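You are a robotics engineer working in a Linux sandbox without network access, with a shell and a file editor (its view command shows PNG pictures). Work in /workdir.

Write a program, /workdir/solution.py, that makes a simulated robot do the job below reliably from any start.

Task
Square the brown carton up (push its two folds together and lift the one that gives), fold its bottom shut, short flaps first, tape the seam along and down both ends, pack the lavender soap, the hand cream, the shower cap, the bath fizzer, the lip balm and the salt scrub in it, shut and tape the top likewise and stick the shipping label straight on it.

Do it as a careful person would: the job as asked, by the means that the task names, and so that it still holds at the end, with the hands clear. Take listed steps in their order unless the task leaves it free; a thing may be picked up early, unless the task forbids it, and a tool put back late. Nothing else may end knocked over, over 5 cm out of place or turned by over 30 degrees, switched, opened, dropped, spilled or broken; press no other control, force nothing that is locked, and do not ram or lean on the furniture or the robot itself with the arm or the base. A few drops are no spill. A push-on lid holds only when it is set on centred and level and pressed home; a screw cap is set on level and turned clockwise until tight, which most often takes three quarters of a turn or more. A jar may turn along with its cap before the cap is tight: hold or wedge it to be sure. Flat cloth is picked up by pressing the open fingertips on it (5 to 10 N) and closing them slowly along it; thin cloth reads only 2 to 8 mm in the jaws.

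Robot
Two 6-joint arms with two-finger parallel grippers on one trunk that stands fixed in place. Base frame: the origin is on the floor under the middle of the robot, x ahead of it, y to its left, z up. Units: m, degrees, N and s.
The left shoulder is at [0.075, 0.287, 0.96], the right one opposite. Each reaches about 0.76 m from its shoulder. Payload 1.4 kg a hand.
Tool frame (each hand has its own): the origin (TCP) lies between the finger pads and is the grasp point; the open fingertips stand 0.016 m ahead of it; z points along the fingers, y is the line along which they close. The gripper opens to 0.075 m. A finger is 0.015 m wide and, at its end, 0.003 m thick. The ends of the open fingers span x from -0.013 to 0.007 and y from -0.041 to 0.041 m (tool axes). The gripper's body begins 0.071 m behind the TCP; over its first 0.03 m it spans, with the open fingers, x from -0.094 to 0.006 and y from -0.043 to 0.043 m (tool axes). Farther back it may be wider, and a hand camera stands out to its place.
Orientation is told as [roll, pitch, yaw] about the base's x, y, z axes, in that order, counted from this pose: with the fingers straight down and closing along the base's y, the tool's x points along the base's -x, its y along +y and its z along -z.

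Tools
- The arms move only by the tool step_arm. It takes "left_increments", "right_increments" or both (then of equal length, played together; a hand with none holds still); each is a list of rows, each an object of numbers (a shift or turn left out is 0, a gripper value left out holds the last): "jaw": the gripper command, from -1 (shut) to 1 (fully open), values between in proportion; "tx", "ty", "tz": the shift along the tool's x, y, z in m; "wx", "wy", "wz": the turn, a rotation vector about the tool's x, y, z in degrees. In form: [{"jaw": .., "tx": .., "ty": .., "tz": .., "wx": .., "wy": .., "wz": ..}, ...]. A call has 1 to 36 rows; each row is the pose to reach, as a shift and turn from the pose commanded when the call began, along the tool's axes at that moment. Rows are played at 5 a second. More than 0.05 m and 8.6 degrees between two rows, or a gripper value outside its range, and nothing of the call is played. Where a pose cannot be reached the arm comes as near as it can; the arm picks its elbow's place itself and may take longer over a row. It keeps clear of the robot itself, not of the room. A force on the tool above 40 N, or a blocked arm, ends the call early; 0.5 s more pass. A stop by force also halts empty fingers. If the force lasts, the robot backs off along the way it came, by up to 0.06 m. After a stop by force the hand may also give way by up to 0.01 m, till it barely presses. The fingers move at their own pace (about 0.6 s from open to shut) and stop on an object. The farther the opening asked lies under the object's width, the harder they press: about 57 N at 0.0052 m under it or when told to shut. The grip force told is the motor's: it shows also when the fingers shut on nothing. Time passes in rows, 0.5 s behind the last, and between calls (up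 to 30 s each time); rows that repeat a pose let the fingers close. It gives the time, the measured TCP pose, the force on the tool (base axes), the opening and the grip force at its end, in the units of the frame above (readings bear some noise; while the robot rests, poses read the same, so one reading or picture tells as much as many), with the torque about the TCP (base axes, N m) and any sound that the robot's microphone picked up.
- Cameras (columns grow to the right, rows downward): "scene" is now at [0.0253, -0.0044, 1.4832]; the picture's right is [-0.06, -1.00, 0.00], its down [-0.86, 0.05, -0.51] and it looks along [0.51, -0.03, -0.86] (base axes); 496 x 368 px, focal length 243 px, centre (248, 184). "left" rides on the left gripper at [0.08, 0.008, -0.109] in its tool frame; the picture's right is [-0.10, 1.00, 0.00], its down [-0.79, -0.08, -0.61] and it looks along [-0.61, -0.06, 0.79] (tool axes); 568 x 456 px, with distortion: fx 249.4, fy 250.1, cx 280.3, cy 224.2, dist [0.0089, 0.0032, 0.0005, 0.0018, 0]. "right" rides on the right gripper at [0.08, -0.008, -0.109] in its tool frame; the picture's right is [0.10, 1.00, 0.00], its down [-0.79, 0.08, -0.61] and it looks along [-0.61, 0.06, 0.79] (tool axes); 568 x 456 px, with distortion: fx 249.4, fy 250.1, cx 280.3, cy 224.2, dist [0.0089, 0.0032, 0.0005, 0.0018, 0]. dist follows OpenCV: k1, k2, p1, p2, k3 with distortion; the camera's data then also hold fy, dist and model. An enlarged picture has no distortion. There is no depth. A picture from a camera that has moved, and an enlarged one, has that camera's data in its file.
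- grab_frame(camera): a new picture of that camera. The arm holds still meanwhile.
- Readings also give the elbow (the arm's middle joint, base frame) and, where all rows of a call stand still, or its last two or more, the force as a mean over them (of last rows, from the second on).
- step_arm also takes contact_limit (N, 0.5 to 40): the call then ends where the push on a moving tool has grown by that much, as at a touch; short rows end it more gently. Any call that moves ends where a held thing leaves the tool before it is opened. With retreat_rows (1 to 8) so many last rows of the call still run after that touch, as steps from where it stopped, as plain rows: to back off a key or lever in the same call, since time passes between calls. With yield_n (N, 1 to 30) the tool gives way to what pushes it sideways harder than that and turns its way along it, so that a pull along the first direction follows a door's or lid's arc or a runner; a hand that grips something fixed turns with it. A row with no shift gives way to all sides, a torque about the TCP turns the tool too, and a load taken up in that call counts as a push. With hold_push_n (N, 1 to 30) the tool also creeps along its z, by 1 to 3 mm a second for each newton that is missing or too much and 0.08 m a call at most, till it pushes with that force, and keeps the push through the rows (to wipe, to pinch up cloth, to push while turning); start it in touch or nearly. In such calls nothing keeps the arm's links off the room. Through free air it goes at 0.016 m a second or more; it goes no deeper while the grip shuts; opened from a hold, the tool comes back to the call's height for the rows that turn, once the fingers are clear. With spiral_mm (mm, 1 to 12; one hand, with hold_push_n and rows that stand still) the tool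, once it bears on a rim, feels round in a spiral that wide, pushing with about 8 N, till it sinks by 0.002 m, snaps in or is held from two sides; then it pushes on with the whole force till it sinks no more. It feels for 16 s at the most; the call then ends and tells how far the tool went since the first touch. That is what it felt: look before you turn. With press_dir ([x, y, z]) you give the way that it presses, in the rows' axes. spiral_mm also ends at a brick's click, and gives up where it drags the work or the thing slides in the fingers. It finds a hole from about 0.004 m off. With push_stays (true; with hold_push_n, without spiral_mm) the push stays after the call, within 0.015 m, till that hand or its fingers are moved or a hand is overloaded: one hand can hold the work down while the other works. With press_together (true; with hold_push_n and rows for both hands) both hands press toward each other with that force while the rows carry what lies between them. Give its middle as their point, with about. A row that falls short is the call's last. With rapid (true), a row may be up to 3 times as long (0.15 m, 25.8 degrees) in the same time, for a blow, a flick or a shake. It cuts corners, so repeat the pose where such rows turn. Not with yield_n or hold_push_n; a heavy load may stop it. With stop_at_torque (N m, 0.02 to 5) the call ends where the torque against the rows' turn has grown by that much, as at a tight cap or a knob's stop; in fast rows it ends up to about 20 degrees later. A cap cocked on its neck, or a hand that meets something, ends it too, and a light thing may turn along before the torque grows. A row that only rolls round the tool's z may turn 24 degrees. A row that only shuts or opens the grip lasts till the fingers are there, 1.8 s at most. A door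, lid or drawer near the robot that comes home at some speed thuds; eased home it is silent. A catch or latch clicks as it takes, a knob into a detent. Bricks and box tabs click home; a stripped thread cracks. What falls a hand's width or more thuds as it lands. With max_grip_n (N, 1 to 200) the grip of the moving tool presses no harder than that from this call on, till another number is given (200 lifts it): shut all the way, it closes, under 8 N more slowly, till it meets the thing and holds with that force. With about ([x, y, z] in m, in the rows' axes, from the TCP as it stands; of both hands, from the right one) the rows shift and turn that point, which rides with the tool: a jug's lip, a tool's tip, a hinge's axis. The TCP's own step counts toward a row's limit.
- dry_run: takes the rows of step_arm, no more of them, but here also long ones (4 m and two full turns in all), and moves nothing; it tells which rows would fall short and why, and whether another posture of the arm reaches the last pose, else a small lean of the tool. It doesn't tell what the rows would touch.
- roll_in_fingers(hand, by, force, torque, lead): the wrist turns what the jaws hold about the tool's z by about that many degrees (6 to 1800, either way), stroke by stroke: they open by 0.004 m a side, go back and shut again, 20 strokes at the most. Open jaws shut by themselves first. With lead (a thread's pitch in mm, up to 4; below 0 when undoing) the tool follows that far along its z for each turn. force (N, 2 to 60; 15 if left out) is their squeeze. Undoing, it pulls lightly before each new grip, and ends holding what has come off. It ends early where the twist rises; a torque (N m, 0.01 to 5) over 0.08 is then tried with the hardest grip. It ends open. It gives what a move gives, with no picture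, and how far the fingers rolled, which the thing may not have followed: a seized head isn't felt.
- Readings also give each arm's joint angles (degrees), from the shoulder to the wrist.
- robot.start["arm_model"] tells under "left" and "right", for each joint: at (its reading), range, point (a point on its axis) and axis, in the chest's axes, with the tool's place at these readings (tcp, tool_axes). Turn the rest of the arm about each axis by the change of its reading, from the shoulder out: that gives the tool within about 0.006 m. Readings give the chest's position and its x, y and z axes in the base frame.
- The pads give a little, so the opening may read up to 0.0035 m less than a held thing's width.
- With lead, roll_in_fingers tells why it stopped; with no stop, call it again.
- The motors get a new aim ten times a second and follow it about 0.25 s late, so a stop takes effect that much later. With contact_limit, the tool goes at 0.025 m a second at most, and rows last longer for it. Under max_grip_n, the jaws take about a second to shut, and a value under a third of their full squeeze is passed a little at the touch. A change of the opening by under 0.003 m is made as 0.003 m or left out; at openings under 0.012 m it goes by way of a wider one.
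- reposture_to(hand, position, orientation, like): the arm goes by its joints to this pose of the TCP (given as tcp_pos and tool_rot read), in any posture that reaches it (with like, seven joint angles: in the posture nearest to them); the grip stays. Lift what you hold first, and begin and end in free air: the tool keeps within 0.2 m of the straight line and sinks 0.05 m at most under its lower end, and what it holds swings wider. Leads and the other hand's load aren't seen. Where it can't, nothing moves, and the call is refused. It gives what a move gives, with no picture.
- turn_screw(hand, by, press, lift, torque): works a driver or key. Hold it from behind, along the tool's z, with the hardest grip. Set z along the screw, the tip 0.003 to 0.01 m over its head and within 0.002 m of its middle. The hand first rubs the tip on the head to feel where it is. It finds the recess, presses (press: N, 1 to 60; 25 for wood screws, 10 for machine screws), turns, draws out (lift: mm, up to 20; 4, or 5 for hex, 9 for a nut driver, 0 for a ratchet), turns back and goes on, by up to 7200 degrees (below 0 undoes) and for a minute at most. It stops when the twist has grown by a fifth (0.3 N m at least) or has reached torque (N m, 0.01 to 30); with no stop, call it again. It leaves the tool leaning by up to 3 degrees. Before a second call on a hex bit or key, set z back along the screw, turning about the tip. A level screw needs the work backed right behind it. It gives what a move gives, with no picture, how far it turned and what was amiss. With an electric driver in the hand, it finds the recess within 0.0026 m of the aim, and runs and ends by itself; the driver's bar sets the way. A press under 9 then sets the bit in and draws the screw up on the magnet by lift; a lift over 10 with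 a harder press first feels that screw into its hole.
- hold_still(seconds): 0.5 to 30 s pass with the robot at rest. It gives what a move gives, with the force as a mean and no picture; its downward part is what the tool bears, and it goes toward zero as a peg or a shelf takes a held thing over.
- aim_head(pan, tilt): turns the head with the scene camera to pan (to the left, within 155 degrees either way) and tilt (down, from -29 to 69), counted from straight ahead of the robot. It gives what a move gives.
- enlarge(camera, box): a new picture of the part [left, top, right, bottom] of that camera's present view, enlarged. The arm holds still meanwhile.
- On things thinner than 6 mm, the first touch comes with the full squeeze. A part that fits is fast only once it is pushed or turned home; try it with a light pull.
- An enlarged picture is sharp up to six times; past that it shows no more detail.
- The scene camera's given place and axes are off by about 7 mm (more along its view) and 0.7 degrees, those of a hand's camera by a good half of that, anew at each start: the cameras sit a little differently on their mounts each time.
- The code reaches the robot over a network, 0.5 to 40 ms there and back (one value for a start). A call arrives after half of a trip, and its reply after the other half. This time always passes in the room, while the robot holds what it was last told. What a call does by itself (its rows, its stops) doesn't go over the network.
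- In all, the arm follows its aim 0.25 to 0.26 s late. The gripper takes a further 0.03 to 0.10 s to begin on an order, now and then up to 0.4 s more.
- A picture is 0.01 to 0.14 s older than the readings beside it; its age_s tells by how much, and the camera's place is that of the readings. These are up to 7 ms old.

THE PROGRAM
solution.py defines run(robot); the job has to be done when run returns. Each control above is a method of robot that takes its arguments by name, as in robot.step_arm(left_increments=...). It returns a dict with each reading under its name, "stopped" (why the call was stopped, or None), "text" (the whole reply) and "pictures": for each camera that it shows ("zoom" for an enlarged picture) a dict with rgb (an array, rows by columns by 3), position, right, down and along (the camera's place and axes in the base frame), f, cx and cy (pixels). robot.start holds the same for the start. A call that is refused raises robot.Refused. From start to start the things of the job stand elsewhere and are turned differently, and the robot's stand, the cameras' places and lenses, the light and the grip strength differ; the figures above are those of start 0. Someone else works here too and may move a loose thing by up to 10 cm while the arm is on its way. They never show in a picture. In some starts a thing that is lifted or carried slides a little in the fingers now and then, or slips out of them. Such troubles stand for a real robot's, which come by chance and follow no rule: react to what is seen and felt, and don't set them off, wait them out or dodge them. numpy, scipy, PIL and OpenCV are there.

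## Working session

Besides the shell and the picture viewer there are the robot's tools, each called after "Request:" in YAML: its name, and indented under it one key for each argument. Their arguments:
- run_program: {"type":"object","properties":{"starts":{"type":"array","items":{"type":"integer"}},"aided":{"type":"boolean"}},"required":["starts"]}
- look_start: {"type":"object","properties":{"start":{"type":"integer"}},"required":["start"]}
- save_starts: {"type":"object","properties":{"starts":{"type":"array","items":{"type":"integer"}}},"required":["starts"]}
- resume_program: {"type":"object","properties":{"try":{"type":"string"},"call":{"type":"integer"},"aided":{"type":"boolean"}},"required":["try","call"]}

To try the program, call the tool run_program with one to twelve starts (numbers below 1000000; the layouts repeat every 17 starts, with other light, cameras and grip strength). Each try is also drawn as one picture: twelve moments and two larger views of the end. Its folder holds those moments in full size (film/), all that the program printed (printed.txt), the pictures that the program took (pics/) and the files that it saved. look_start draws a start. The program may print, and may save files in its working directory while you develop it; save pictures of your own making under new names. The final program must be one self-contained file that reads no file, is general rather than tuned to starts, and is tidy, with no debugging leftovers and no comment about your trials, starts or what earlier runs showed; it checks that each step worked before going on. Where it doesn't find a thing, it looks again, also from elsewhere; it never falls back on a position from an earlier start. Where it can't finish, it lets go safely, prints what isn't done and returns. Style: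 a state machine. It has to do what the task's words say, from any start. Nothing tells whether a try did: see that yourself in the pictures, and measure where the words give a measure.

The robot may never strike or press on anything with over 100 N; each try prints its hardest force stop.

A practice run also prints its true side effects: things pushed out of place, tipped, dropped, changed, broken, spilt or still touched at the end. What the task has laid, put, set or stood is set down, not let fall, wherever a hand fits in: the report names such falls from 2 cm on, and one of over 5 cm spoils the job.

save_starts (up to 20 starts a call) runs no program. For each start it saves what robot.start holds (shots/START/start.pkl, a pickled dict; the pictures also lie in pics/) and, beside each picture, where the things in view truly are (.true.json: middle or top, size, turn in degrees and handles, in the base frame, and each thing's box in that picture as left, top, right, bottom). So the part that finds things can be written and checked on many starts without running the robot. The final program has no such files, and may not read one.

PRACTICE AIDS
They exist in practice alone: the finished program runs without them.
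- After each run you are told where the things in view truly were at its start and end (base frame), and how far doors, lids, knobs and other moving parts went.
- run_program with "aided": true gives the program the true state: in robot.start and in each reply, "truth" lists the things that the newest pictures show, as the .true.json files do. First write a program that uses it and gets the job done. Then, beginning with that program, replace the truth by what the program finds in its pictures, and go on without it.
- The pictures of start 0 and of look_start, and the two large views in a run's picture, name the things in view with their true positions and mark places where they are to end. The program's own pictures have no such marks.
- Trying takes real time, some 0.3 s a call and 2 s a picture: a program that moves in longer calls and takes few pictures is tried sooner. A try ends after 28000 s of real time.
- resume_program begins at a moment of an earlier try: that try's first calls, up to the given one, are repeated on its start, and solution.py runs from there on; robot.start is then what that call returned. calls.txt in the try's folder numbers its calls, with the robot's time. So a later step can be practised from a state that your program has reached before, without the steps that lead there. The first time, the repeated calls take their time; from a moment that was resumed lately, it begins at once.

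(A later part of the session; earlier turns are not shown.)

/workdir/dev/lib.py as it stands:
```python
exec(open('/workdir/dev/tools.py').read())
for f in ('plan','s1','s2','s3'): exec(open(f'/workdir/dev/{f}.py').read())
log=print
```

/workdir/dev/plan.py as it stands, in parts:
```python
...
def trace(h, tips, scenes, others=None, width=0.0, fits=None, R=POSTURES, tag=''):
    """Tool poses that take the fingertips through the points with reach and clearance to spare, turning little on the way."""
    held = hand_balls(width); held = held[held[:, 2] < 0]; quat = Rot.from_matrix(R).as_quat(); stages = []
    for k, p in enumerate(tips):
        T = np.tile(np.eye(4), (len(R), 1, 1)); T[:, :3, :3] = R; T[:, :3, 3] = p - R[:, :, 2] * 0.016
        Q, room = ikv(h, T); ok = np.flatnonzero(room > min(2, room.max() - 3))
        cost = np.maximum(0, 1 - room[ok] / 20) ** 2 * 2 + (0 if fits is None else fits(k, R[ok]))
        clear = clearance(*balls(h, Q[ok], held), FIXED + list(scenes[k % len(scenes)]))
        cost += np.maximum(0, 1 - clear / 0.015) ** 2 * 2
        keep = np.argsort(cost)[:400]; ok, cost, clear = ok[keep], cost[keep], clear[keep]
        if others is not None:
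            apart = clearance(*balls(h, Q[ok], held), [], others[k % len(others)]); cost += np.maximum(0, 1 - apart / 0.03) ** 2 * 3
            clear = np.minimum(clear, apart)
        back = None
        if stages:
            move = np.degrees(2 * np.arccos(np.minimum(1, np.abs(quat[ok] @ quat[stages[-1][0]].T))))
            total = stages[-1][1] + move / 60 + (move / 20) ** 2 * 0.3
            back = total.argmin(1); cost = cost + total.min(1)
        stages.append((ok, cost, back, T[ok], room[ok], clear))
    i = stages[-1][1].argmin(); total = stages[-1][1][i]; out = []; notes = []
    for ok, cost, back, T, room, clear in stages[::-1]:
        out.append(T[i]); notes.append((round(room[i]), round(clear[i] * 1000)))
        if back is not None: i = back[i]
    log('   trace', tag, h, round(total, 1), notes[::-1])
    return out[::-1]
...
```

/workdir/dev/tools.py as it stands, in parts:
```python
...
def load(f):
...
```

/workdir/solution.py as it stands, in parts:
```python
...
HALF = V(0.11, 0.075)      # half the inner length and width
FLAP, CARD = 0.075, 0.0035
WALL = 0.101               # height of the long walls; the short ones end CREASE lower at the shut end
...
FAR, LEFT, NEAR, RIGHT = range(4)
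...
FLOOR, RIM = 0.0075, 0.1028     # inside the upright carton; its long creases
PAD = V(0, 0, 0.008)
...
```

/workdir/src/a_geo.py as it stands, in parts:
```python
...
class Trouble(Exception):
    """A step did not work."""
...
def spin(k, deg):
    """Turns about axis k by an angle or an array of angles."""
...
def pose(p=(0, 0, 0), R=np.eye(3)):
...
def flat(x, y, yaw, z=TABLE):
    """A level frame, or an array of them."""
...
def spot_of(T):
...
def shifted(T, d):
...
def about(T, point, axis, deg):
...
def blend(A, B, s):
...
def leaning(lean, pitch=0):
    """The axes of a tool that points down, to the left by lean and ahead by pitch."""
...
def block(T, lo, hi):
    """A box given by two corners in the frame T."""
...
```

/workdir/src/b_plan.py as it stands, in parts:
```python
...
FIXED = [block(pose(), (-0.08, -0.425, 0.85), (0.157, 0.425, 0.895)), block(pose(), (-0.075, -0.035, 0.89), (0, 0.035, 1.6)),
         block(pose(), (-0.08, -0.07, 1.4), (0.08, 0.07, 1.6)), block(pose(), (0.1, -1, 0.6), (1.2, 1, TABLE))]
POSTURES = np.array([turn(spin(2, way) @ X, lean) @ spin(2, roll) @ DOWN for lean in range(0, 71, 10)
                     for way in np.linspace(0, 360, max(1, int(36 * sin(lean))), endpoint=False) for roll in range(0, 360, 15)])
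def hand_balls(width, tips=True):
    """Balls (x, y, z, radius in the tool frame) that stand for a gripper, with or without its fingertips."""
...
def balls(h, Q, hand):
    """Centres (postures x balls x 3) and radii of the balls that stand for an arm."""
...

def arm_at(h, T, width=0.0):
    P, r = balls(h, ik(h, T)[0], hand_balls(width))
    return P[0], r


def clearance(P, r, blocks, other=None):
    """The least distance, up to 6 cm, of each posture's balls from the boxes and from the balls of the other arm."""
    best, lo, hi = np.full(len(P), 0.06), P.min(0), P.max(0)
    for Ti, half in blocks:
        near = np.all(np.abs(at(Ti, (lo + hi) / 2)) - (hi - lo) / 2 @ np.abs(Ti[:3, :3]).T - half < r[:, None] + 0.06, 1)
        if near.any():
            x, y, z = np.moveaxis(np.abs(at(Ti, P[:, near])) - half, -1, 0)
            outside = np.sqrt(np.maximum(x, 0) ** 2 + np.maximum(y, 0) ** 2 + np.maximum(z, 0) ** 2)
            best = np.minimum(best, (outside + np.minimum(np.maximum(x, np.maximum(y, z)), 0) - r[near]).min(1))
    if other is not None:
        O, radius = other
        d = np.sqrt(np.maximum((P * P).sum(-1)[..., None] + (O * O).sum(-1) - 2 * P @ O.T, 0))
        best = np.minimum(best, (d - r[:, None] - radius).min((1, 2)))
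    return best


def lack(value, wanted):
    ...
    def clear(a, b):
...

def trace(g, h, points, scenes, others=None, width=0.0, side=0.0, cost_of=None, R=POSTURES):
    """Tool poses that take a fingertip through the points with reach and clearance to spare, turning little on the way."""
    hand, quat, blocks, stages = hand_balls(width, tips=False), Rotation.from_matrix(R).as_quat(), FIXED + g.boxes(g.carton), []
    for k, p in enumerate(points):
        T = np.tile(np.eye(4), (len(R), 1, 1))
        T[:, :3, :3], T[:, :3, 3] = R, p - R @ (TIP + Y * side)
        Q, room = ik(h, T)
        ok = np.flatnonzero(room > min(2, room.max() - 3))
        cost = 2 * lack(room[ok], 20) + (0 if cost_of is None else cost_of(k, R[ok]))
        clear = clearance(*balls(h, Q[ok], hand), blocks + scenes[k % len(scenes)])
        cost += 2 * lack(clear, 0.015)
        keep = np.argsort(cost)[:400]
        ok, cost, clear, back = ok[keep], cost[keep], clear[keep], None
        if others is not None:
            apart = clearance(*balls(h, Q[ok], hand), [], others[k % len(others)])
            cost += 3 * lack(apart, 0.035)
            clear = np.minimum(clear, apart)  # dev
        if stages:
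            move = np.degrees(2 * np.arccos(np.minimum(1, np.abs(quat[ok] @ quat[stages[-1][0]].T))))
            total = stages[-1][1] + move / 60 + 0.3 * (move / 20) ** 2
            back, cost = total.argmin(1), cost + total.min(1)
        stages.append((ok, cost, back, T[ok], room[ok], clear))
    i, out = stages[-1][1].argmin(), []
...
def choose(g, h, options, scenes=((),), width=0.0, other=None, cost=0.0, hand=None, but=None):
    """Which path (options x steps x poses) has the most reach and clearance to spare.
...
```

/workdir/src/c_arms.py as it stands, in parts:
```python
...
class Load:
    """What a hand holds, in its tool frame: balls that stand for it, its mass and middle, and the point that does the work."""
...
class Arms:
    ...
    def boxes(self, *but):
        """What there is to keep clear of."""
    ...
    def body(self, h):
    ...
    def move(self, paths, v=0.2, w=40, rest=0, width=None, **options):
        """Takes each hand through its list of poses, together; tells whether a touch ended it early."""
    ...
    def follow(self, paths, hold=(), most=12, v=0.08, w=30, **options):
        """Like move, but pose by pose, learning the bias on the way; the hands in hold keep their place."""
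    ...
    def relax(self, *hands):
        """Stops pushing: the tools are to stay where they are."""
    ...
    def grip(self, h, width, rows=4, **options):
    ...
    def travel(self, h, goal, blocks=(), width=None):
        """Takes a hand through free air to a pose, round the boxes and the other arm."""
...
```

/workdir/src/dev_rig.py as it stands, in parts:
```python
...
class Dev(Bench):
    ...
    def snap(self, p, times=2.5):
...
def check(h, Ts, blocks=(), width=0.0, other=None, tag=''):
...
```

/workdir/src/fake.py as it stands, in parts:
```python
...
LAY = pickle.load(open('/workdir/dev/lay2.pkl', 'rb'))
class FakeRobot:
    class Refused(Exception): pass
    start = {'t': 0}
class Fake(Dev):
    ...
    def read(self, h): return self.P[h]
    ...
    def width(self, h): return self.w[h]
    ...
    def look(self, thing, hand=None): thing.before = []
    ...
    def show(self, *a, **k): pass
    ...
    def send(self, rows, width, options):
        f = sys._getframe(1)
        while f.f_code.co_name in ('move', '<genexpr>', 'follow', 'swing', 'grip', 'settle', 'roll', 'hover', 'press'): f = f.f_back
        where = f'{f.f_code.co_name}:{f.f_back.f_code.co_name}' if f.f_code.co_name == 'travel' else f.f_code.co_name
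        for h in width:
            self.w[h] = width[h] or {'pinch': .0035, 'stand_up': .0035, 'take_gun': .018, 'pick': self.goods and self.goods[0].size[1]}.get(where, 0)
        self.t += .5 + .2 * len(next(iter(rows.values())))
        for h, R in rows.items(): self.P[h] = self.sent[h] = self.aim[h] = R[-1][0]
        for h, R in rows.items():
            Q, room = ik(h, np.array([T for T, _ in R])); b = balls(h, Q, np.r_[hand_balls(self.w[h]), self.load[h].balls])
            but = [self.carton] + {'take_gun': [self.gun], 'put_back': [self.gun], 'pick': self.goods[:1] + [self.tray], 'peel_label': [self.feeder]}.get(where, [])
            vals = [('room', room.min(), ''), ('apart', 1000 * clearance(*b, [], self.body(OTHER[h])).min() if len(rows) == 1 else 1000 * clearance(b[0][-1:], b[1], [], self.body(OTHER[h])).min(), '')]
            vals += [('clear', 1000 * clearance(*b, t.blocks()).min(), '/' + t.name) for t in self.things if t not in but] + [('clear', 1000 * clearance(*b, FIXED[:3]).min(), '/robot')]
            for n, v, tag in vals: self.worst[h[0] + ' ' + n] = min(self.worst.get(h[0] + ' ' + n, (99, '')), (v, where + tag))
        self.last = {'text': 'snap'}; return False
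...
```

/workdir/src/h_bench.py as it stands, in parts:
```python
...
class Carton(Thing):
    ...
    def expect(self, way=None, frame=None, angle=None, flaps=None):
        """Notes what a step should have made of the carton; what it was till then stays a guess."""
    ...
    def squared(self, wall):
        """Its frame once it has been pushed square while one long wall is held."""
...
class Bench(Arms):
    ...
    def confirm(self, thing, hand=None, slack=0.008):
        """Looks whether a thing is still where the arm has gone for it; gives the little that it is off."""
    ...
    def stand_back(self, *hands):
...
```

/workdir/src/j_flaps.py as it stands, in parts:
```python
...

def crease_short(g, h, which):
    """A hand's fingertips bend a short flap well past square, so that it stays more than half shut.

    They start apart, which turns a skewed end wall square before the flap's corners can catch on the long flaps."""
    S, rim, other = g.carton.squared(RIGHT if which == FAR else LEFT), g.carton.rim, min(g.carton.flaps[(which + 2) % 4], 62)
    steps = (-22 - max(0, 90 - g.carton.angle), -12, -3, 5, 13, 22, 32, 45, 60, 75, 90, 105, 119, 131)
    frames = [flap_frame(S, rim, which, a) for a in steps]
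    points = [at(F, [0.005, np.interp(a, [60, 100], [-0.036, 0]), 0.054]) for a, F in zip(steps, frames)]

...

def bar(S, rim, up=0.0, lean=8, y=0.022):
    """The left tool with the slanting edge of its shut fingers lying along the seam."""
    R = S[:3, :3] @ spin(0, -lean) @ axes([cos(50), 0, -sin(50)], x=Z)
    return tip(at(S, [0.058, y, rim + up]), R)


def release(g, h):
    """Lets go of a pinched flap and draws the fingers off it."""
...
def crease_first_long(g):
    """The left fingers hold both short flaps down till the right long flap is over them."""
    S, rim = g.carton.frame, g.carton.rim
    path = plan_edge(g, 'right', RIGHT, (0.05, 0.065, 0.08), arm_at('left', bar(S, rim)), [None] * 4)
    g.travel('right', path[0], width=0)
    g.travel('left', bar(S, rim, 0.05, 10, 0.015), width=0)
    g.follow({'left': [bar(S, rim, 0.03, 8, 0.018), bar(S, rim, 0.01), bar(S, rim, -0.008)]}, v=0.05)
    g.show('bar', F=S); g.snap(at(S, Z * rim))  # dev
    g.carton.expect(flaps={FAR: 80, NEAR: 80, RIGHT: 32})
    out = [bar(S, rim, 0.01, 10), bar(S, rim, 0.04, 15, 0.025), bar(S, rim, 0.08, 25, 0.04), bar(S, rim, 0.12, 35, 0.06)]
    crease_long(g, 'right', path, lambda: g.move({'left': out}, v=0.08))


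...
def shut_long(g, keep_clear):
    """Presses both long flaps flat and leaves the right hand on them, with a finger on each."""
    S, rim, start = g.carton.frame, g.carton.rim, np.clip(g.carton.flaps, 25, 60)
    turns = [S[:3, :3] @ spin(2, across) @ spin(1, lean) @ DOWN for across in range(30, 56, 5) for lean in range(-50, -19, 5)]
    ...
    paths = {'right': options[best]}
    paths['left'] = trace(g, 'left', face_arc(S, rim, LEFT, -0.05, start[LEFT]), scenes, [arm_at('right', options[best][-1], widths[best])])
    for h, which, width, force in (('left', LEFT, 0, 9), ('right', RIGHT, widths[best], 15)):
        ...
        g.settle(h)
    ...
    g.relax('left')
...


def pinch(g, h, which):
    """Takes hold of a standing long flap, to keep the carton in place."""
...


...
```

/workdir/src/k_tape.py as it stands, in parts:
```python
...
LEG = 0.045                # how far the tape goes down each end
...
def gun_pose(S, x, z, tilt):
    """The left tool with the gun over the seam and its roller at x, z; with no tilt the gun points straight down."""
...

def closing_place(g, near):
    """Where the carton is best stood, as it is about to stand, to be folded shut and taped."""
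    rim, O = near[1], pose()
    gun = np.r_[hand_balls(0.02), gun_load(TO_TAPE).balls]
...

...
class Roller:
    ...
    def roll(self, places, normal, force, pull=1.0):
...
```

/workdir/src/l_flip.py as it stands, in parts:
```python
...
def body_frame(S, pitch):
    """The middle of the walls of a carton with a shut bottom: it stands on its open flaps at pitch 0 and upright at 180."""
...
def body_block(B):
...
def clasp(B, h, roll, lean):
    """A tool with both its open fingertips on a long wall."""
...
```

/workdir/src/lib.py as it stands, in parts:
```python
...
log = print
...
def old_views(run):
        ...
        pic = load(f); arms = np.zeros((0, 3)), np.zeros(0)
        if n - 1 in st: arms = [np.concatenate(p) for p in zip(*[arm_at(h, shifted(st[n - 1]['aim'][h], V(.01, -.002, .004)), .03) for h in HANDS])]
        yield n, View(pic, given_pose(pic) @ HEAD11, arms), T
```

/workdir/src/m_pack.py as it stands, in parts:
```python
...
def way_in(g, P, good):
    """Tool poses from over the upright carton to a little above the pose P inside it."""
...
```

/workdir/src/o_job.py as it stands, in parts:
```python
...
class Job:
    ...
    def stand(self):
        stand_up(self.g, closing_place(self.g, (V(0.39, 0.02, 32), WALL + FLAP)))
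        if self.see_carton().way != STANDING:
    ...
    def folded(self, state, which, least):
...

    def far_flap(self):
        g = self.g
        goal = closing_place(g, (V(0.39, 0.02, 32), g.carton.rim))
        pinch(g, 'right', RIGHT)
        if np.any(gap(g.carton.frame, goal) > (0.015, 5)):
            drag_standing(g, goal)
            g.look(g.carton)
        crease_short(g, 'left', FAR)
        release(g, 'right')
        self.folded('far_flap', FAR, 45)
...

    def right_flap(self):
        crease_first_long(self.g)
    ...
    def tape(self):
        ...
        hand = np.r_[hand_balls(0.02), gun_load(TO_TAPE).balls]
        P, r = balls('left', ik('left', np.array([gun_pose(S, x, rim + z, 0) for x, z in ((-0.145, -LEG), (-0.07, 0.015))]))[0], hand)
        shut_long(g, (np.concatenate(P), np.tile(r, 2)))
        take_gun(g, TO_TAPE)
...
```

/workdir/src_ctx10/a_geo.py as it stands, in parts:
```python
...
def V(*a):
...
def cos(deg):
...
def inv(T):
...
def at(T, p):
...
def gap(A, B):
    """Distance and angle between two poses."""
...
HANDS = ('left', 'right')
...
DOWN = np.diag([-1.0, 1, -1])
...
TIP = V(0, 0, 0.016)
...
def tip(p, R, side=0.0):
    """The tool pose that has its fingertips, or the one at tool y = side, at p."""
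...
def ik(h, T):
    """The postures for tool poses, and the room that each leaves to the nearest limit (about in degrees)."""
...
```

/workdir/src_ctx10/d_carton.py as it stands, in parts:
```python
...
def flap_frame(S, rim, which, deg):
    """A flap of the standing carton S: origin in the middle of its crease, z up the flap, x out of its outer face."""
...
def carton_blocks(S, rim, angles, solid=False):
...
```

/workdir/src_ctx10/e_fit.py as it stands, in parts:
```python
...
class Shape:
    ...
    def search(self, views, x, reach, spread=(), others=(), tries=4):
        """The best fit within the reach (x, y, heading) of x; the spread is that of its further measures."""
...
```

```bash
cd /workdir/src; export OMP_NUM_THREADS=1 OPENBLAS_NUM_THREADS=1; timeout 500 python3 fake.py 11 v 2>&1 | tail -130
```

```text
== lay_out 426 148 11 2 0 0 0 0
   lay out [ 0.426  0.148 11.   ] (np.float64(0.03), np.float64(5.700713918297065)) -> [ 0.3827  0.1147 14.6897  0.0174] 0.06495049632980959
   choose slide_flat left 4 room 50 clear 23 apart 60
   choose slide_flat right 5 room 27 clear 27 apart 60
== lay_out 383 115 15 2 0 0 0 0
   lay out [ 0.3827  0.1147 14.6897] (np.float64(0.015), np.float64(0.015700194016695757)) -> [ 0.379   0.1115 13.8718  0.0216] 0.008312463049758873
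== square 383 115 15 2 0 0 0 0
   choose push_folds left 1 room 41 clear 13 apart 60
   choose push_folds right 4 room 15 clear 25 apart 60
== overbend 387 100 15 43 0 0 0 0
   choose overbend right 2 room 21 clear 60 apart 60
   choose overbend left 2 room 35 clear 17 apart 60
== stand 387 100 15 77 0 0 0 0
   choose stand_up right 22 room 21 clear 25 apart 60
   stand (-0.02, 20, 42)
   choose release right 6 room 18 clear 60 apart 60
== ready_gun 390 20 32 77 0 0 0 0
== far_flap 390 20 32 77 0 0 0 0
   choose pinch right 48 room 32 clear 60 apart 60
   trace left 5.1 21/22 22/9 23/11 24/14 25/16 26/19 28/21 14/20 17/16 24/20 30/16 23/17 25/12 17/11
   check  left room [19. 20. 21. 23. 25. 25. 25. 17.] apart [32 18 15 22 27 30 25 28]
   choose release right 6 room 32 clear 60 apart 39
== near_flap 375 13 32 88 67 0 0 0
   choose pinch left 7 room 26 clear 60 apart 60
   trace right 14.4 17/12 19/17 20/19 21/19 22/19 23/17 23/13 45/5 46/14 45/11 41/10 38/9 36/1 46/1
   check  right room [14. 16. 18. 20. 22. 25. 28. 49.] apart [40 30 22 15 10  5  1 -2]
   choose release left 6 room 26 clear 60 apart 46
== right_flap 377 14 32 88 67 0 67 0
   choose plan_edge right 425 room 13 clear 15 apart 31
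== left_flap 377 14 32 88 80 0 80 32
   choose plan_edge left 359 room 28 clear 21 apart 60
== tape 377 14 32 88 80 42 80 32
   choose shut_long right 36 room 31 clear 23 apart 18
   trace left 0.0 49/33 50/31 51/29 51/27 51/24 51/21 50/16
   choose step_aside right 1421 room 41 clear 18 apart 60
== turn_over 377 14 32 88 90 90 90 90
   choose carry left 488 room 15 clear 10 apart 60
   choose carry right 850 room 23 clear 13 apart 60
== turn_over 411 5 14 88 90 90 90 90
   choose carry left 31 room 10 clear 15 apart 60
   choose carry right 704 room 13 clear 16 apart 60
== turn_over 411 5 14 88 90 90 90 90
   choose carry left 13 room 9 clear 15 apart 60
   choose carry right 500 room 15 clear 9 apart 60
== pack^ 411 5 14 90 0 0 0 0
   choose pick right 16 room 53 clear 24 apart 60
lavender soap (0.0, 0, 10)
   choose way_in right 7 room 8 clear 4 apart 60
   way (5, 0.04) [ 8.  9.  9.  9. 15.]
== pack^ 411 5 14 90 0 0 0 0
   choose pick right 16 room 41 clear 26 apart 60
hand cream (0.0, 0, 18)
   choose way_in right 7 room 23 clear -0 apart 60
   way (5, 0.04) [23. 24. 23. 24. 25.]
== pack^ 411 5 14 90 0 0 0 0
   choose pick right 15 room 20 clear 13 apart 60
shower cap (0.0, 0, 30)
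   choose way_in right 1 room 19 clear 1 apart 60
   way (0, 0) [19. 25. 31. 35. 40.]
== pack^ 411 5 14 90 0 0 0 0
   choose pick right 51 room 32 clear 32 apart 60
bath fizzer (90.0, 0, -5)
   choose way_in right 24 room 14 clear 9 apart 60
   way (30, -0.02) [24. 19. 14. 15. 23.]
== pack^ 411 5 14 90 0 0 0 0
   choose pick right 156 room 37 clear 17 apart 60
lip balm (60.0, 0, 5)
   choose way_in right 11 room 6 clear 8 apart 60
   way (10, 0.04) [12. 10.  6.  6. 10.]
== pack^ 411 5 14 90 0 0 0 0
   choose pick right 156 room 31 clear 32 apart 60
salt scrub (60.0, 0, -5)
   choose way_in right 13 room 20 clear 13 apart 60
   way (15, 0) [20. 22. 23. 24. 26.]
== far_flap^ 411 5 14 90 0 0 0 0
   choose pinch right 42 room 32 clear 60 apart 60
   trace left 7.3 24/16 25/9 26/12 27/14 29/16 16/22 18/20 16/24 19/17 25/19 20/24 24/17 24/12 24/4
   check  left room [22. 23. 24. 27. 29. 15. 14.  5.] apart [17 15 13 19 25 24 16 18]
   choose release right 5 room 32 clear 60 apart 31
== near_flap^ 407 15 33 88 67 0 0 0
   choose pinch left 4 room 34 clear 60 apart 60
   trace right 44.2 38/2 31/6 33/1 23/7 14/3 16/2 17/0 20/10 25/10 22/12 22/5 28/2 27/-3 29/-7
   check  right room [39. 32. 34. 26. 17. 19. 20. 18.] apart [  1   2  -3  -7 -13 -15 -17 -14]
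   choose release left 6 room 34 clear 60 apart 13
== right_flap^ 410 16 33 88 67 0 67 0
   choose plan_edge right 67 room 13 clear 17 apart 24
== left_flap^ 410 16 33 88 80 0 80 32
   choose plan_edge left 367 room 26 clear 21 apart 60
== tape^ 410 16 33 88 80 42 80 32
   choose shut_long right 36 room 33 clear 23 apart 18
   trace left 0.0 40/33 42/31 43/29 44/27 45/24 45/21 45/16
   choose step_aside right 1421 room 40 clear 18 apart 60
== label^ 410 16 33 88 90 90 90 90
   choose peel_label left 0 room 31 clear -3 apart 60
   choose rub_label left 0 room 31 clear 60 apart 60
   choose rub_label left 0 room 31 clear 60 apart 60
== tidy^ 410 16 33 88 90 90 90 90
The job is done.
--- 11 robot 844s cpu 16s
    near_flap: l apart -2@crease_short, r apart -2@crease_short
    right_flap: r apart 3@crease_long
    tape: l apart -6@tape, r apart 14@step_aside
    turn_over: r clear 3@carry/tray
    far_flap^: r apart 13@crease_short, l apart 13@crease_short
    near_flap^: l apart -17@crease_short, r apart -17@crease_short, r clear -17@crease_short/robot
    right_flap^: r apart 5@crease_long, l apart -1@<lambda>
    tape^: l apart -6@tape, r apart 14@step_aside
```

```bash
cd /workdir/src; python3 - <<'E'
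def sub(f,a,b,n=1):
    s=open(f).read(); assert a in s,(f,a); open(f,'w').write(s.replace(a,b) if n==0 else s.replace(a,b,n))
f='j_flaps.py'
s=open(f).read()
a=s.index('def crease_short'); b=s.index('def bar(')
s=s[:a]+'''def short_path(g, h, which, S, skew, other=None):
    """Tool poses with which the fingertips bend a short flap well past square, and poses for the way back.

    The tips start apart, which turns a skewed end wall square before the flap's corners can catch on the long flaps."""
    rim, opposite = g.carton.rim, min(g.carton.flaps[(which + 2) % 4], 62)
    steps = (-22 - max(0, skew), -12, -3, 5, 13, 22, 32, 45, 60, 75, 90, 105, 119, 131)
    frames = [flap_frame(S, rim, which, a) for a in steps]
    points = [at(F, [0.005, np.interp(a, [60, 100], [-0.036, 0]), 0.054]) for a, F in zip(steps, frames)]
    holder = [] if other else [block(S @ flat(0, 0, 90 * which, 0), (-0.11, -0.3, rim + 0.1), (0.02, -0.03, rim + 0.35))]

    def scene(a):
        return carton_blocks(S, rim, np.roll((a, 0, opposite, 0), which)) + holder

    def off_face(k, R):
        y = R[:, :, 1] @ frames[max(k, 2)][:3, :3]
        return (steps[k] < 50) * ((y[:, 0] / 0.2) ** 2 + (np.maximum(np.abs(y[:, 2]) - 0.35, 0) / 0.1) ** 2)

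    path = trace(g, h, points, [scene(max(a, -10) + (20 if a < 50 else 5)) for a in steps], other, 0.03, off_face)
    for k in range(8):
        y, n = path[k][:3, 1], frames[max(k, 2)][:3, 0]
        path[k] = about(path[k], points[k], np.cross(n, y), np.degrees(np.arcsin(y @ n)))
    return path, [shifted(T, (points[-1] - p) * (1, 1, 0)) for T, p in zip(path[11:5:-1], points[11:5:-1])]


def crease_short(g, which, goal):
    """One hand holds a long flap, and by it slides the carton to the goal; the other bends a short flap so far that it stays half shut."""
    carton, (h, holder, wall) = g.carton, ('left', 'right', RIGHT) if which == FAR else ('right', 'left', LEFT)
    slide = goal @ inv(carton.squared(wall))
    pinch(g, holder, wall, slide, swept(h, short_path(g, h, which, goal, 90 - carton.angle)[0][::2], hand_balls(0.03)))
    if np.any(gap(goal, carton.squared(wall)) > (0.012, 4)):
        g.push[holder] = np.zeros(3)
        g.follow({holder: [blend(pose(), slide, s) @ g.aim[holder] for s in (0.25, 0.5, 0.75, 1, 1)]}, v=0.05, w=20, most=5)
        g.relax(holder)
        g.push[holder] = -3 * Z
        carton.expect(frame=slide @ carton.frame)
        g.look(carton)
    S = carton.squared(wall)
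    path, back = short_path(g, h, which, S, 90 - carton.angle, g.body(holder))
    check(h, path[:8], width=0.04, other=g.body(holder))  # dev
    g.travel(h, path[0], width=0.04)
    carton.expect(frame=S, angle=90 if carton.way == UPRIGHT else 88, flaps={which: 67})
    for a, b in ((1, 3), (3, 5), (5, 8), (8, 11), (11, 14)):
        if a == 8:
            g.grip(h, 0)
        g.follow({h: path[a:b]}, hold=[holder])
        g.show(b, F=S)  # dev
        if a in (3, 11): g.snap(at(S, Z * carton.rim))  # dev
    g.relax(*HANDS)
    g.move({h: back}, v=0.1)
    g.stand_back(h)
    release(g, holder)


'''+s[b:]
a=s.index('def pinch')
s=s[:a]+'''def pinch(g, h, which, slide, keep_clear):
    """Takes hold of a standing long flap, in a way that still suits after a slide of the carton."""
    F = flap_frame(g.carton.squared(which), g.carton.rim, which, 0)
    keys = [(x, slope, flip) for x in np.arange(-0.08, 0.041, 0.02) for slope in range(-50, 51, 10) for flip in (90, -90)]
    holds = np.array([F @ tip([CARD / 2, x, FLAP - 0.025], spin(0, slope) @ spin(2, flip) @ DOWN) for x, slope, flip in keys])
    above = np.array([shifted(T, 0.04 * Z) for T in holds])
    cost = 2 * lack(np.minimum(ik(h, holds)[1], ik(h, above)[1]), 12) + V(*[(x / 0.2) ** 2 + (slope / 120) ** 2 for x, slope, _ in keys])
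    best = choose(g, h, (slide @ holds)[:, None], width=0.01, other=keep_clear, cost=cost)
    log('   pinch', keys[best])  # dev
    g.travel(h, above[best], width=0.04)
    g.confirm(g.carton, slack=0.012)
    g.follow({h: [above[best], holds[best]]}, v=0.05)
    g.grip(h, 0)
    g.show('pinch', [h])  # dev
    if not 0.0015 < g.width(h) < 0.007:
        raise Trouble('the flap is not between the fingers')
    g.relax(h)
    g.push[h] = -3 * Z


'''
open(f,'w').write(s)
sub(f,"scenes, [arm_at('right', options[best][-1], widths[best])])","scenes, swept('right', options[best][-1:], hand_balls(widths[best])))")
sub(f,"arm_at('left', bar(S, rim))","swept('left', [bar(S, rim, up) for up in (-0.008, 0.01)], hand_balls(0))")
f='b_plan.py'
sub(f,'''def arm_at(h, T, width=0.0):
    P, r = balls(h, ik(h, T)[0], hand_balls(width))
    return P[0], r
''','''def swept(h, poses, hand):
    """The balls of an arm at all of the tool's poses."""
    P, r = balls(h, ik(h, np.array(poses))[0], hand)
    return np.concatenate(P), np.tile(r, len(P))
''')
sub(f,"others=None, width=0.0, side=0.0, cost_of=None, R=POSTURES):","other=None, width=0.0, cost_of=None):")
sub(f,"take a fingertip","take the fingertips")
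sub(f,"    hand, quat, blocks, stages = hand_balls(width, tips=False), Rotation.from_matrix(R).as_quat(), FIXED + g.boxes(g.carton), []","    R, hand, blocks, stages = POSTURES, hand_balls(width, tips=False), FIXED + g.boxes(g.carton), []\n    quat = Rotation.from_matrix(R).as_quat()")
sub(f,"p - R @ (TIP + Y * side)","p - R @ TIP")
sub(f,"if others is not None:","if other is not None:")
sub(f,"others[k % len(others)]","other")
f='o_job.py'
s=open(f).read()
a=s.index('    def far_flap'); b=s.index('    def right_flap')
s=s[:a]+'''    def far_flap(self):
        crease_short(self.g, FAR, closing_place(self.g, self.g.carton.rim))
        self.folded('far_flap', FAR, 45)

    def near_flap(self):
        crease_short(self.g, NEAR, self.g.carton.squared(LEFT))
        self.folded('near_flap', NEAR, 45)

'''+s[b:]
open(f,'w').write(s)
sub(f,"closing_place(self.g, (V(0.39, 0.02, 32), WALL + FLAP))","closing_place(self.g, WALL + FLAP) @ pose(HALF[1] * cos(self.g.carton.angle) * X)")
sub(f,'''        P, r = balls('left', ik('left', np.array([gun_pose(S, x, rim + z, 0) for x, z in ((-0.145, -LEG), (-0.07, 0.015))]))[0], hand)
        shut_long(g, (np.concatenate(P), np.tile(r, 2)))''','''        shut_long(g, swept('left', [gun_pose(S, x, rim + z, 0) for x, z in ((-0.145, -LEG), (-0.07, 0.015))], hand))''')
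f='k_tape.py'
sub(f,'''def closing_place(g, near):
    """Where the carton is best stood, as it is about to stand, to be folded shut and taped."""
    rim, O = near[1], pose()''','''def closing_place(g, rim):
    """Where the carton is best stood to be folded shut and taped."""
    near, O = V(0.39, 0.02, 32), pose()''')
sub(f,"near[0]","near",0)
sub('fake.py',"(v, where + tag))","(v, where + tag + ' «' + LINES.get(f.f_code.co_name, lambda n: '')(f.f_lineno) + '»'))")
sub('fake.py',"class FakeRobot","""import re
LINES = {}
for f_ in glob.glob('/workdir/src/[a-z]_*.py'):
    ls = open(f_).read().split('\\n')
    for n_ in re.findall(r'def (\\w+)', '\\n'.join(ls)): LINES[n_] = lambda n, ls=ls: ls[n - 1].strip()[2:42] if n <= len(ls) else ''
class FakeRobot""")
sub('lib.py',"arm_at(h, shifted(st[n - 1]['aim'][h], V(.01, -.002, .004)), .03)","swept(h, [shifted(st[n - 1]['aim'][h], V(.01, -.002, .004))], hand_balls(.03))")
E
export OMP_NUM_THREADS=1 OPENBLAS_NUM_THREADS=1; (timeout 550 python3 fake.py 11,0,2,3 > /tmp/a.txt 2>&1 &  timeout 550 python3 fake.py 4,15,7,13 > /tmp/b.txt 2>&1; wait); cat /tmp/a.txt /tmp/b.txt | grep -v 'job is done'
```

```text
--- 11 robot 834s cpu 18s | square 383 115 15 | overbend 387 100 15 | near_flap 389 22 32 | pack^ 411 5 14 | near_flap^ 407 15 33
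    near_flap: l apart 7@crease_short «follow({h: path[a:b]}, hold=[holder])», r apart 7@crease_short «follow({h: path[a:b]}, hold=[holder])»
    right_flap: r apart -6@crease_long «move({h: T}, v=0.05)», l apart 15@<lambda> «»
    tape: l apart -6@tape «ease_second_long(self.g)»
    turn_over: r clear 3@carry/tray «move({h: shifted(g.aim[h], way[-1][:3, 1»
    right_flap^: r apart -6@crease_long «move({h: T}, v=0.05)», l apart 15@<lambda> «»
    tape^: l apart -6@tape «ease_second_long(self.g)», r apart 14@step_aside «move({'right': shifted(g.aim['right'], 0»
Trouble with making room round the carton: a pose is out of reach of the right arm
--- 0 robot 4s cpu 0s | TROUBLE lay_out a pose is out of reach of the right arm
Trouble with packing: a pose is out of reach of the right arm
--- 2 robot 515s cpu 11s | square 396 221 -9 | overbend 385 147 -9 | near_flap 380 56 33 | pack^ 413 48 15 | TROUBLE pack a pose is out of reach of the right arm
    near_flap: l apart 12@crease_short «follow({h: path[a:b]}, hold=[holder])», r apart 12@crease_short «follow({h: path[a:b]}, hold=[holder])»
    right_flap: r apart -6@crease_long «move({h: T}, v=0.05)», l apart 15@<lambda> «»
    tape: l apart -6@tape «ease_second_long(self.g)»
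    turn_over: r room -13@carry «move({h: shifted(g.aim[h], way[-1][:3, 1», r clear -7@carry/hand cream «move({h: shifted(g.aim[h], way[-1][:3, 1»
    pack^: r room -1@pack « self.slides == 3 or best_shift(g)[1] < »
--- 3 robot 835s cpu 19s | square 345 218 4 | overbend 351 128 4 | near_flap 374 79 33 | pack^ 407 52 13 | near_flap^ 406 84 37
    near_flap: l apart 13@crease_short «follow({h: path[a:b]}, hold=[holder])», r apart 13@crease_short «follow({h: path[a:b]}, hold=[holder])»
    right_flap: r apart -6@crease_long «move({h: T}, v=0.05)», l apart 15@<lambda> «»
    tape: l apart -6@tape «ease_second_long(self.g)»
    turn_over: l clear -18@carry/label feeder «move({h: shifted(g.aim[h], way[-1][:3, 1», r clear 4@carry/tray «ld = held and press(k, -depth, SQUEEZE, »
    pack^: r room -1@pack « self.slides == 3 or best_shift(g)[1] < »
    pack^: r room -4@pack « self.slides == 3 or best_shift(g)[1] < »
    right_flap^: r apart -10@crease_long «move({h: T}, v=0.05)»
    tape^: l apart -5@tape «ease_second_long(self.g)»
--- 4 robot 832s cpu 18s | square 350 76 9 | overbend 367 -28 9 | near_flap 389 22 32 | pack^ 410 -2 14 | near_flap^ 409 -6 32
    near_flap: l apart 7@crease_short «follow({h: path[a:b]}, hold=[holder])», r apart 7@crease_short «follow({h: path[a:b]}, hold=[holder])»
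    right_flap: r apart -6@crease_long «move({h: T}, v=0.05)», l apart 15@<lambda> «»
    tape: l apart -6@tape «ease_second_long(self.g)»
    turn_over: l room 2@carry «follow({h: [shifted(grips[h][0], way[0][», r clear 4@carry/tray «move({h: shifted(g.aim[h], way[-1][:3, 1»
    right_flap^: r apart 3@crease_long «move({h: T}, v=0.05)»
    tape^: l apart -9@tape «ease_second_long(self.g)», r apart 14@step_aside «move({'right': shifted(g.aim['right'], 0»
    label^: l room 1@lay_label «move({'left': [P @ label_tool(-0.07, 0.0»
Trouble with packing: a pose is out of reach of the right arm
--- 15 robot 430s cpu 12s | square 335 266 1 | overbend 338 116 1 | near_flap 376 121 37 | pack^ 411 96 13 | TROUBLE pack a pose is out of reach of the right arm
    lay_out: l clear 3@slide_flat/robot «follow({h: [P[0]] * 2 for h, P in paths.»
    square: l clear -7@push_folds/tape gun «follow({h: [shifted(P[0], off * out[h]) »
    stand: r room 1@stand_up «move({'right': path[2:-1]}, v=0.11, w=35», r clear -1@stand_up/robot «follow({'right': [path[0], path[1]]})»
    right_flap: r apart -7@crease_long «move({h: T}, v=0.05)», l apart 4@<lambda> «»
    tape: l apart -5@tape «ease_second_long(self.g)»
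    turn_over: l clear -31@carry/label feeder «move({h: shifted(g.aim[h], way[-1][:3, 1»
Trouble with turning the carton over: a pose is out of reach of the right arm
--- 7 robot 383s cpu 10s | square 417 171 -1 | overbend 417 96 -1 | near_flap 428 13 34 | TROUBLE turn_over a pose is out of reach of the right arm
    square: l clear 4@push_folds/tape gun «follow({h: [shifted(P[0], off * out[h]) »
    right_flap: r apart -7@crease_long «move({h: T}, v=0.05)», l apart -0@<lambda> «»
    tape: l apart -4@tape «ease_second_long(self.g)»
--- 13 robot 831s cpu 18s | square 400 199 -0 | overbend 399 109 -0 | near_flap 385 52 33 | pack^ 410 29 14 | near_flap^ 407 52 35
    near_flap: l apart 12@crease_short «follow({h: path[a:b]}, hold=[holder])», r apart 12@crease_short «follow({h: path[a:b]}, hold=[holder])»
    right_flap: r apart -6@crease_long «move({h: T}, v=0.05)», l apart 15@<lambda> «»
    tape: l apart -6@tape «ease_second_long(self.g)»
    turn_over: r clear -3@carry/lip balm «move({h: shifted(g.aim[h], way[-1][:3, 1»
    pack^: r room 0@pack « self.slides == 3 or best_shift(g)[1] < »
    right_flap^: r apart -6@crease_long «move({h: T}, v=0.05)», l apart 15@<lambda> «»
    tape^: l apart -5@tape «ease_second_long(self.g)», r apart 14@step_aside «move({'right': shifted(g.aim['right'], 0»
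```

```bash
cd /workdir/src; cat > /tmp/map.py <<'E'
exec(open('/workdir/src/fake.py').read().split("if __name__")[0])
import re
g=Fake(11); g.things=[]
last=[]
def log(*a): last.append(' '.join(map(str,a)))
def packing(S):
    g.carton.shape=CARTON[UPRIGHT]; g.carton.x[:3]=spot_of(S); out=[]
    for good in g.goods:
        held=inv(pose([good.ahead,0,good.size[2]/2-.01],leaning(0,good.pitch))@pose(-PAD))
        g.load['right']=Load(np.c_[at(held, good.corners), np.full(8, 0.005)], 0.06)
        R=leaning(10*np.sign(good.slot[1]),good.pitch); spot = good.slot + Z * FLOOR - R @ held[:3, 3]
        spot[2] = good.slot[2] + FLOOR - (at(held, good.corners) @ R.T)[:, 2].min(); P=S@pose(spot,R)
        last.clear(); w=way_in(g,P,good); r,c=map(int,re.search(r'room (\S+) clear (\S+)',last[0]).groups())
        out.append((min(r,ik('right',P)[1]),c))
    out=np.array(out); return f'{out[:,0].min():3.0f}/{out[:,1].min():<3.0f}'
def quarter(S,pitch=0):
    shares=np.linspace(0,1,4); way=[body_frame(S,pitch+90*s) for s in shares]; res=[]
    for h in HANDS:
        leans = (-12, 12) if h == 'left' else (-30, -22, -12, 12, 22, 35, 50)
        keys = [(roll, a, b) for roll in range(0, 360, 15) for a in leans for b in leans if a * b > 0]
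        options = np.array([[clasp(B, h, roll, a + (b - a) * s) for B, s in zip(way, shares)] for roll, a, b in keys])
        last.clear(); choose(g,h,options,[[body_block(B)] for B in way],.05); r,c=map(int,re.search(r'room (\S+) clear (\S+)',last[0]).groups()); res.append(min(r,c*1.5))
    return f'{res[0]:3.0f}/{res[1]:<3.0f}'
if sys.argv[1]=='p':
  for yaw in (15,30,45,60):
    print('yaw',yaw,'y=-.04..0.12')
    for x in (.3,.33,.36,.39,.42): print(x,*[packing(flat(x,y,yaw)) for y in (-.04,0,.04,.08,.12)])
else:
  for yaw in (0,12,22,32):
    print('yaw',yaw,'y=-.04..0.12')
    for x in (.33,.36,.39,.42,.45): print(x,*[quarter(flat(x,y,yaw)) for y in (-.04,0,.04,.08,.12)])
E
export OMP_NUM_THREADS=1 OPENBLAS_NUM_THREADS=1; (python3 /tmp/map.py p > /tmp/a.txt 2>&1 &  python3 /tmp/map.py q > /tmp/b.txt 2>&1; wait); paste /tmp/a.txt /tmp/b.txt
```

```text
yaw 15 y=-.04..0.12	yaw 0 y=-.04..0.12
0.3  25/0    23/0    15/0    10/0    -5/0  	0.33   6/20    7/11    9/10    6/15    7/15 
0.33  23/0    19/0    14/0     4/0    -6/-2 	0.36   8/20    6/14    9/13    6/15    6/15 
0.36  23/0    18/0     9/0    -3/0   -12/-11	0.39   8/20    6/14    9/13    5/14    3/15 
0.39  18/0    12/0     2/0    -8/-4  -18/-14	0.42   7/20    9/14   10/13    5/14    2/15 
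0.42  12/0     4/0    -5/0   -14/-12 -24/-10	0.45  10/20    8/15    9/15    5/15    1/15 
yaw 30 y=-.04..0.12	yaw 12 y=-.04..0.12
0.3  28/0    25/0    21/0    10/0    -2/0  	0.33  -1/15    7/20    1/19    8/14    9/13 
0.33  28/0    21/0    15/0     5/0    -6/0  	0.36   7/15    7/16    4/19    8/14    9/15 
0.36  24/0    19/0    10/0     0/0   -11/-10	0.39  12/16    9/14    4/20    8/15   10/15 
0.39  22/0    13/0     4/0    -6/-2  -17/-13	0.42  14/13    8/19    8/19    7/15   10/12 
0.42  14/0     6/0    -3/0   -13/-11 -23/-17	0.45  13/6    11/13    8/19    7/18    9/13 
yaw 45 y=-.04..0.12	yaw 22 y=-.04..0.12
0.3  27/0    26/0    23/0    12/0     1/0  	0.33 -10/9   -16/15   -7/14   -3/17    9/18 
0.33  27/0    24/0    15/0     7/0    -4/0  	0.36  -3/6    -8/12    0/18    2/17    7/20 
0.36  26/0    19/0    12/0     1/0    -9/-8 	0.39   2/-1    0/5     7/10    5/16    4/19 
0.39  23/0    12/0     6/0    -4/0   -15/-12	0.42   7/3     6/4     9/9     6/11    5/14 
0.42  14/0     8/0    -1/0   -10/-9  -21/-24	0.45  12/-3   12/4    12/9     7/9     7/8  
yaw 60 y=-.04..0.12	yaw 32 y=-.04..0.12
0.3  28/0    25/0    24/0    14/0     3/0  	0.33 -20/-3  -23/1   -32/4   -22/8   -15/12 
0.33  27/0    23/0    20/0     9/0    -2/0  	0.36 -12/-11 -14/0   -22/2   -14/7    -5/12 
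0.36  21/0    20/0    14/0     4/0    -7/-3 	0.39  -5/-22  -7/-2  -11/2    -7/7     2/6  
0.39  19/0    17/0     8/0    -2/0   -12/-12	0.42   1/-27  -1/-9   -3/-7   -1/-3    6/-5 
0.42  15/0    11/0     2/0    -8/-5  -18/-27	0.45   7/-28   4/-24   3/-18   5/-9    8/-3 
```

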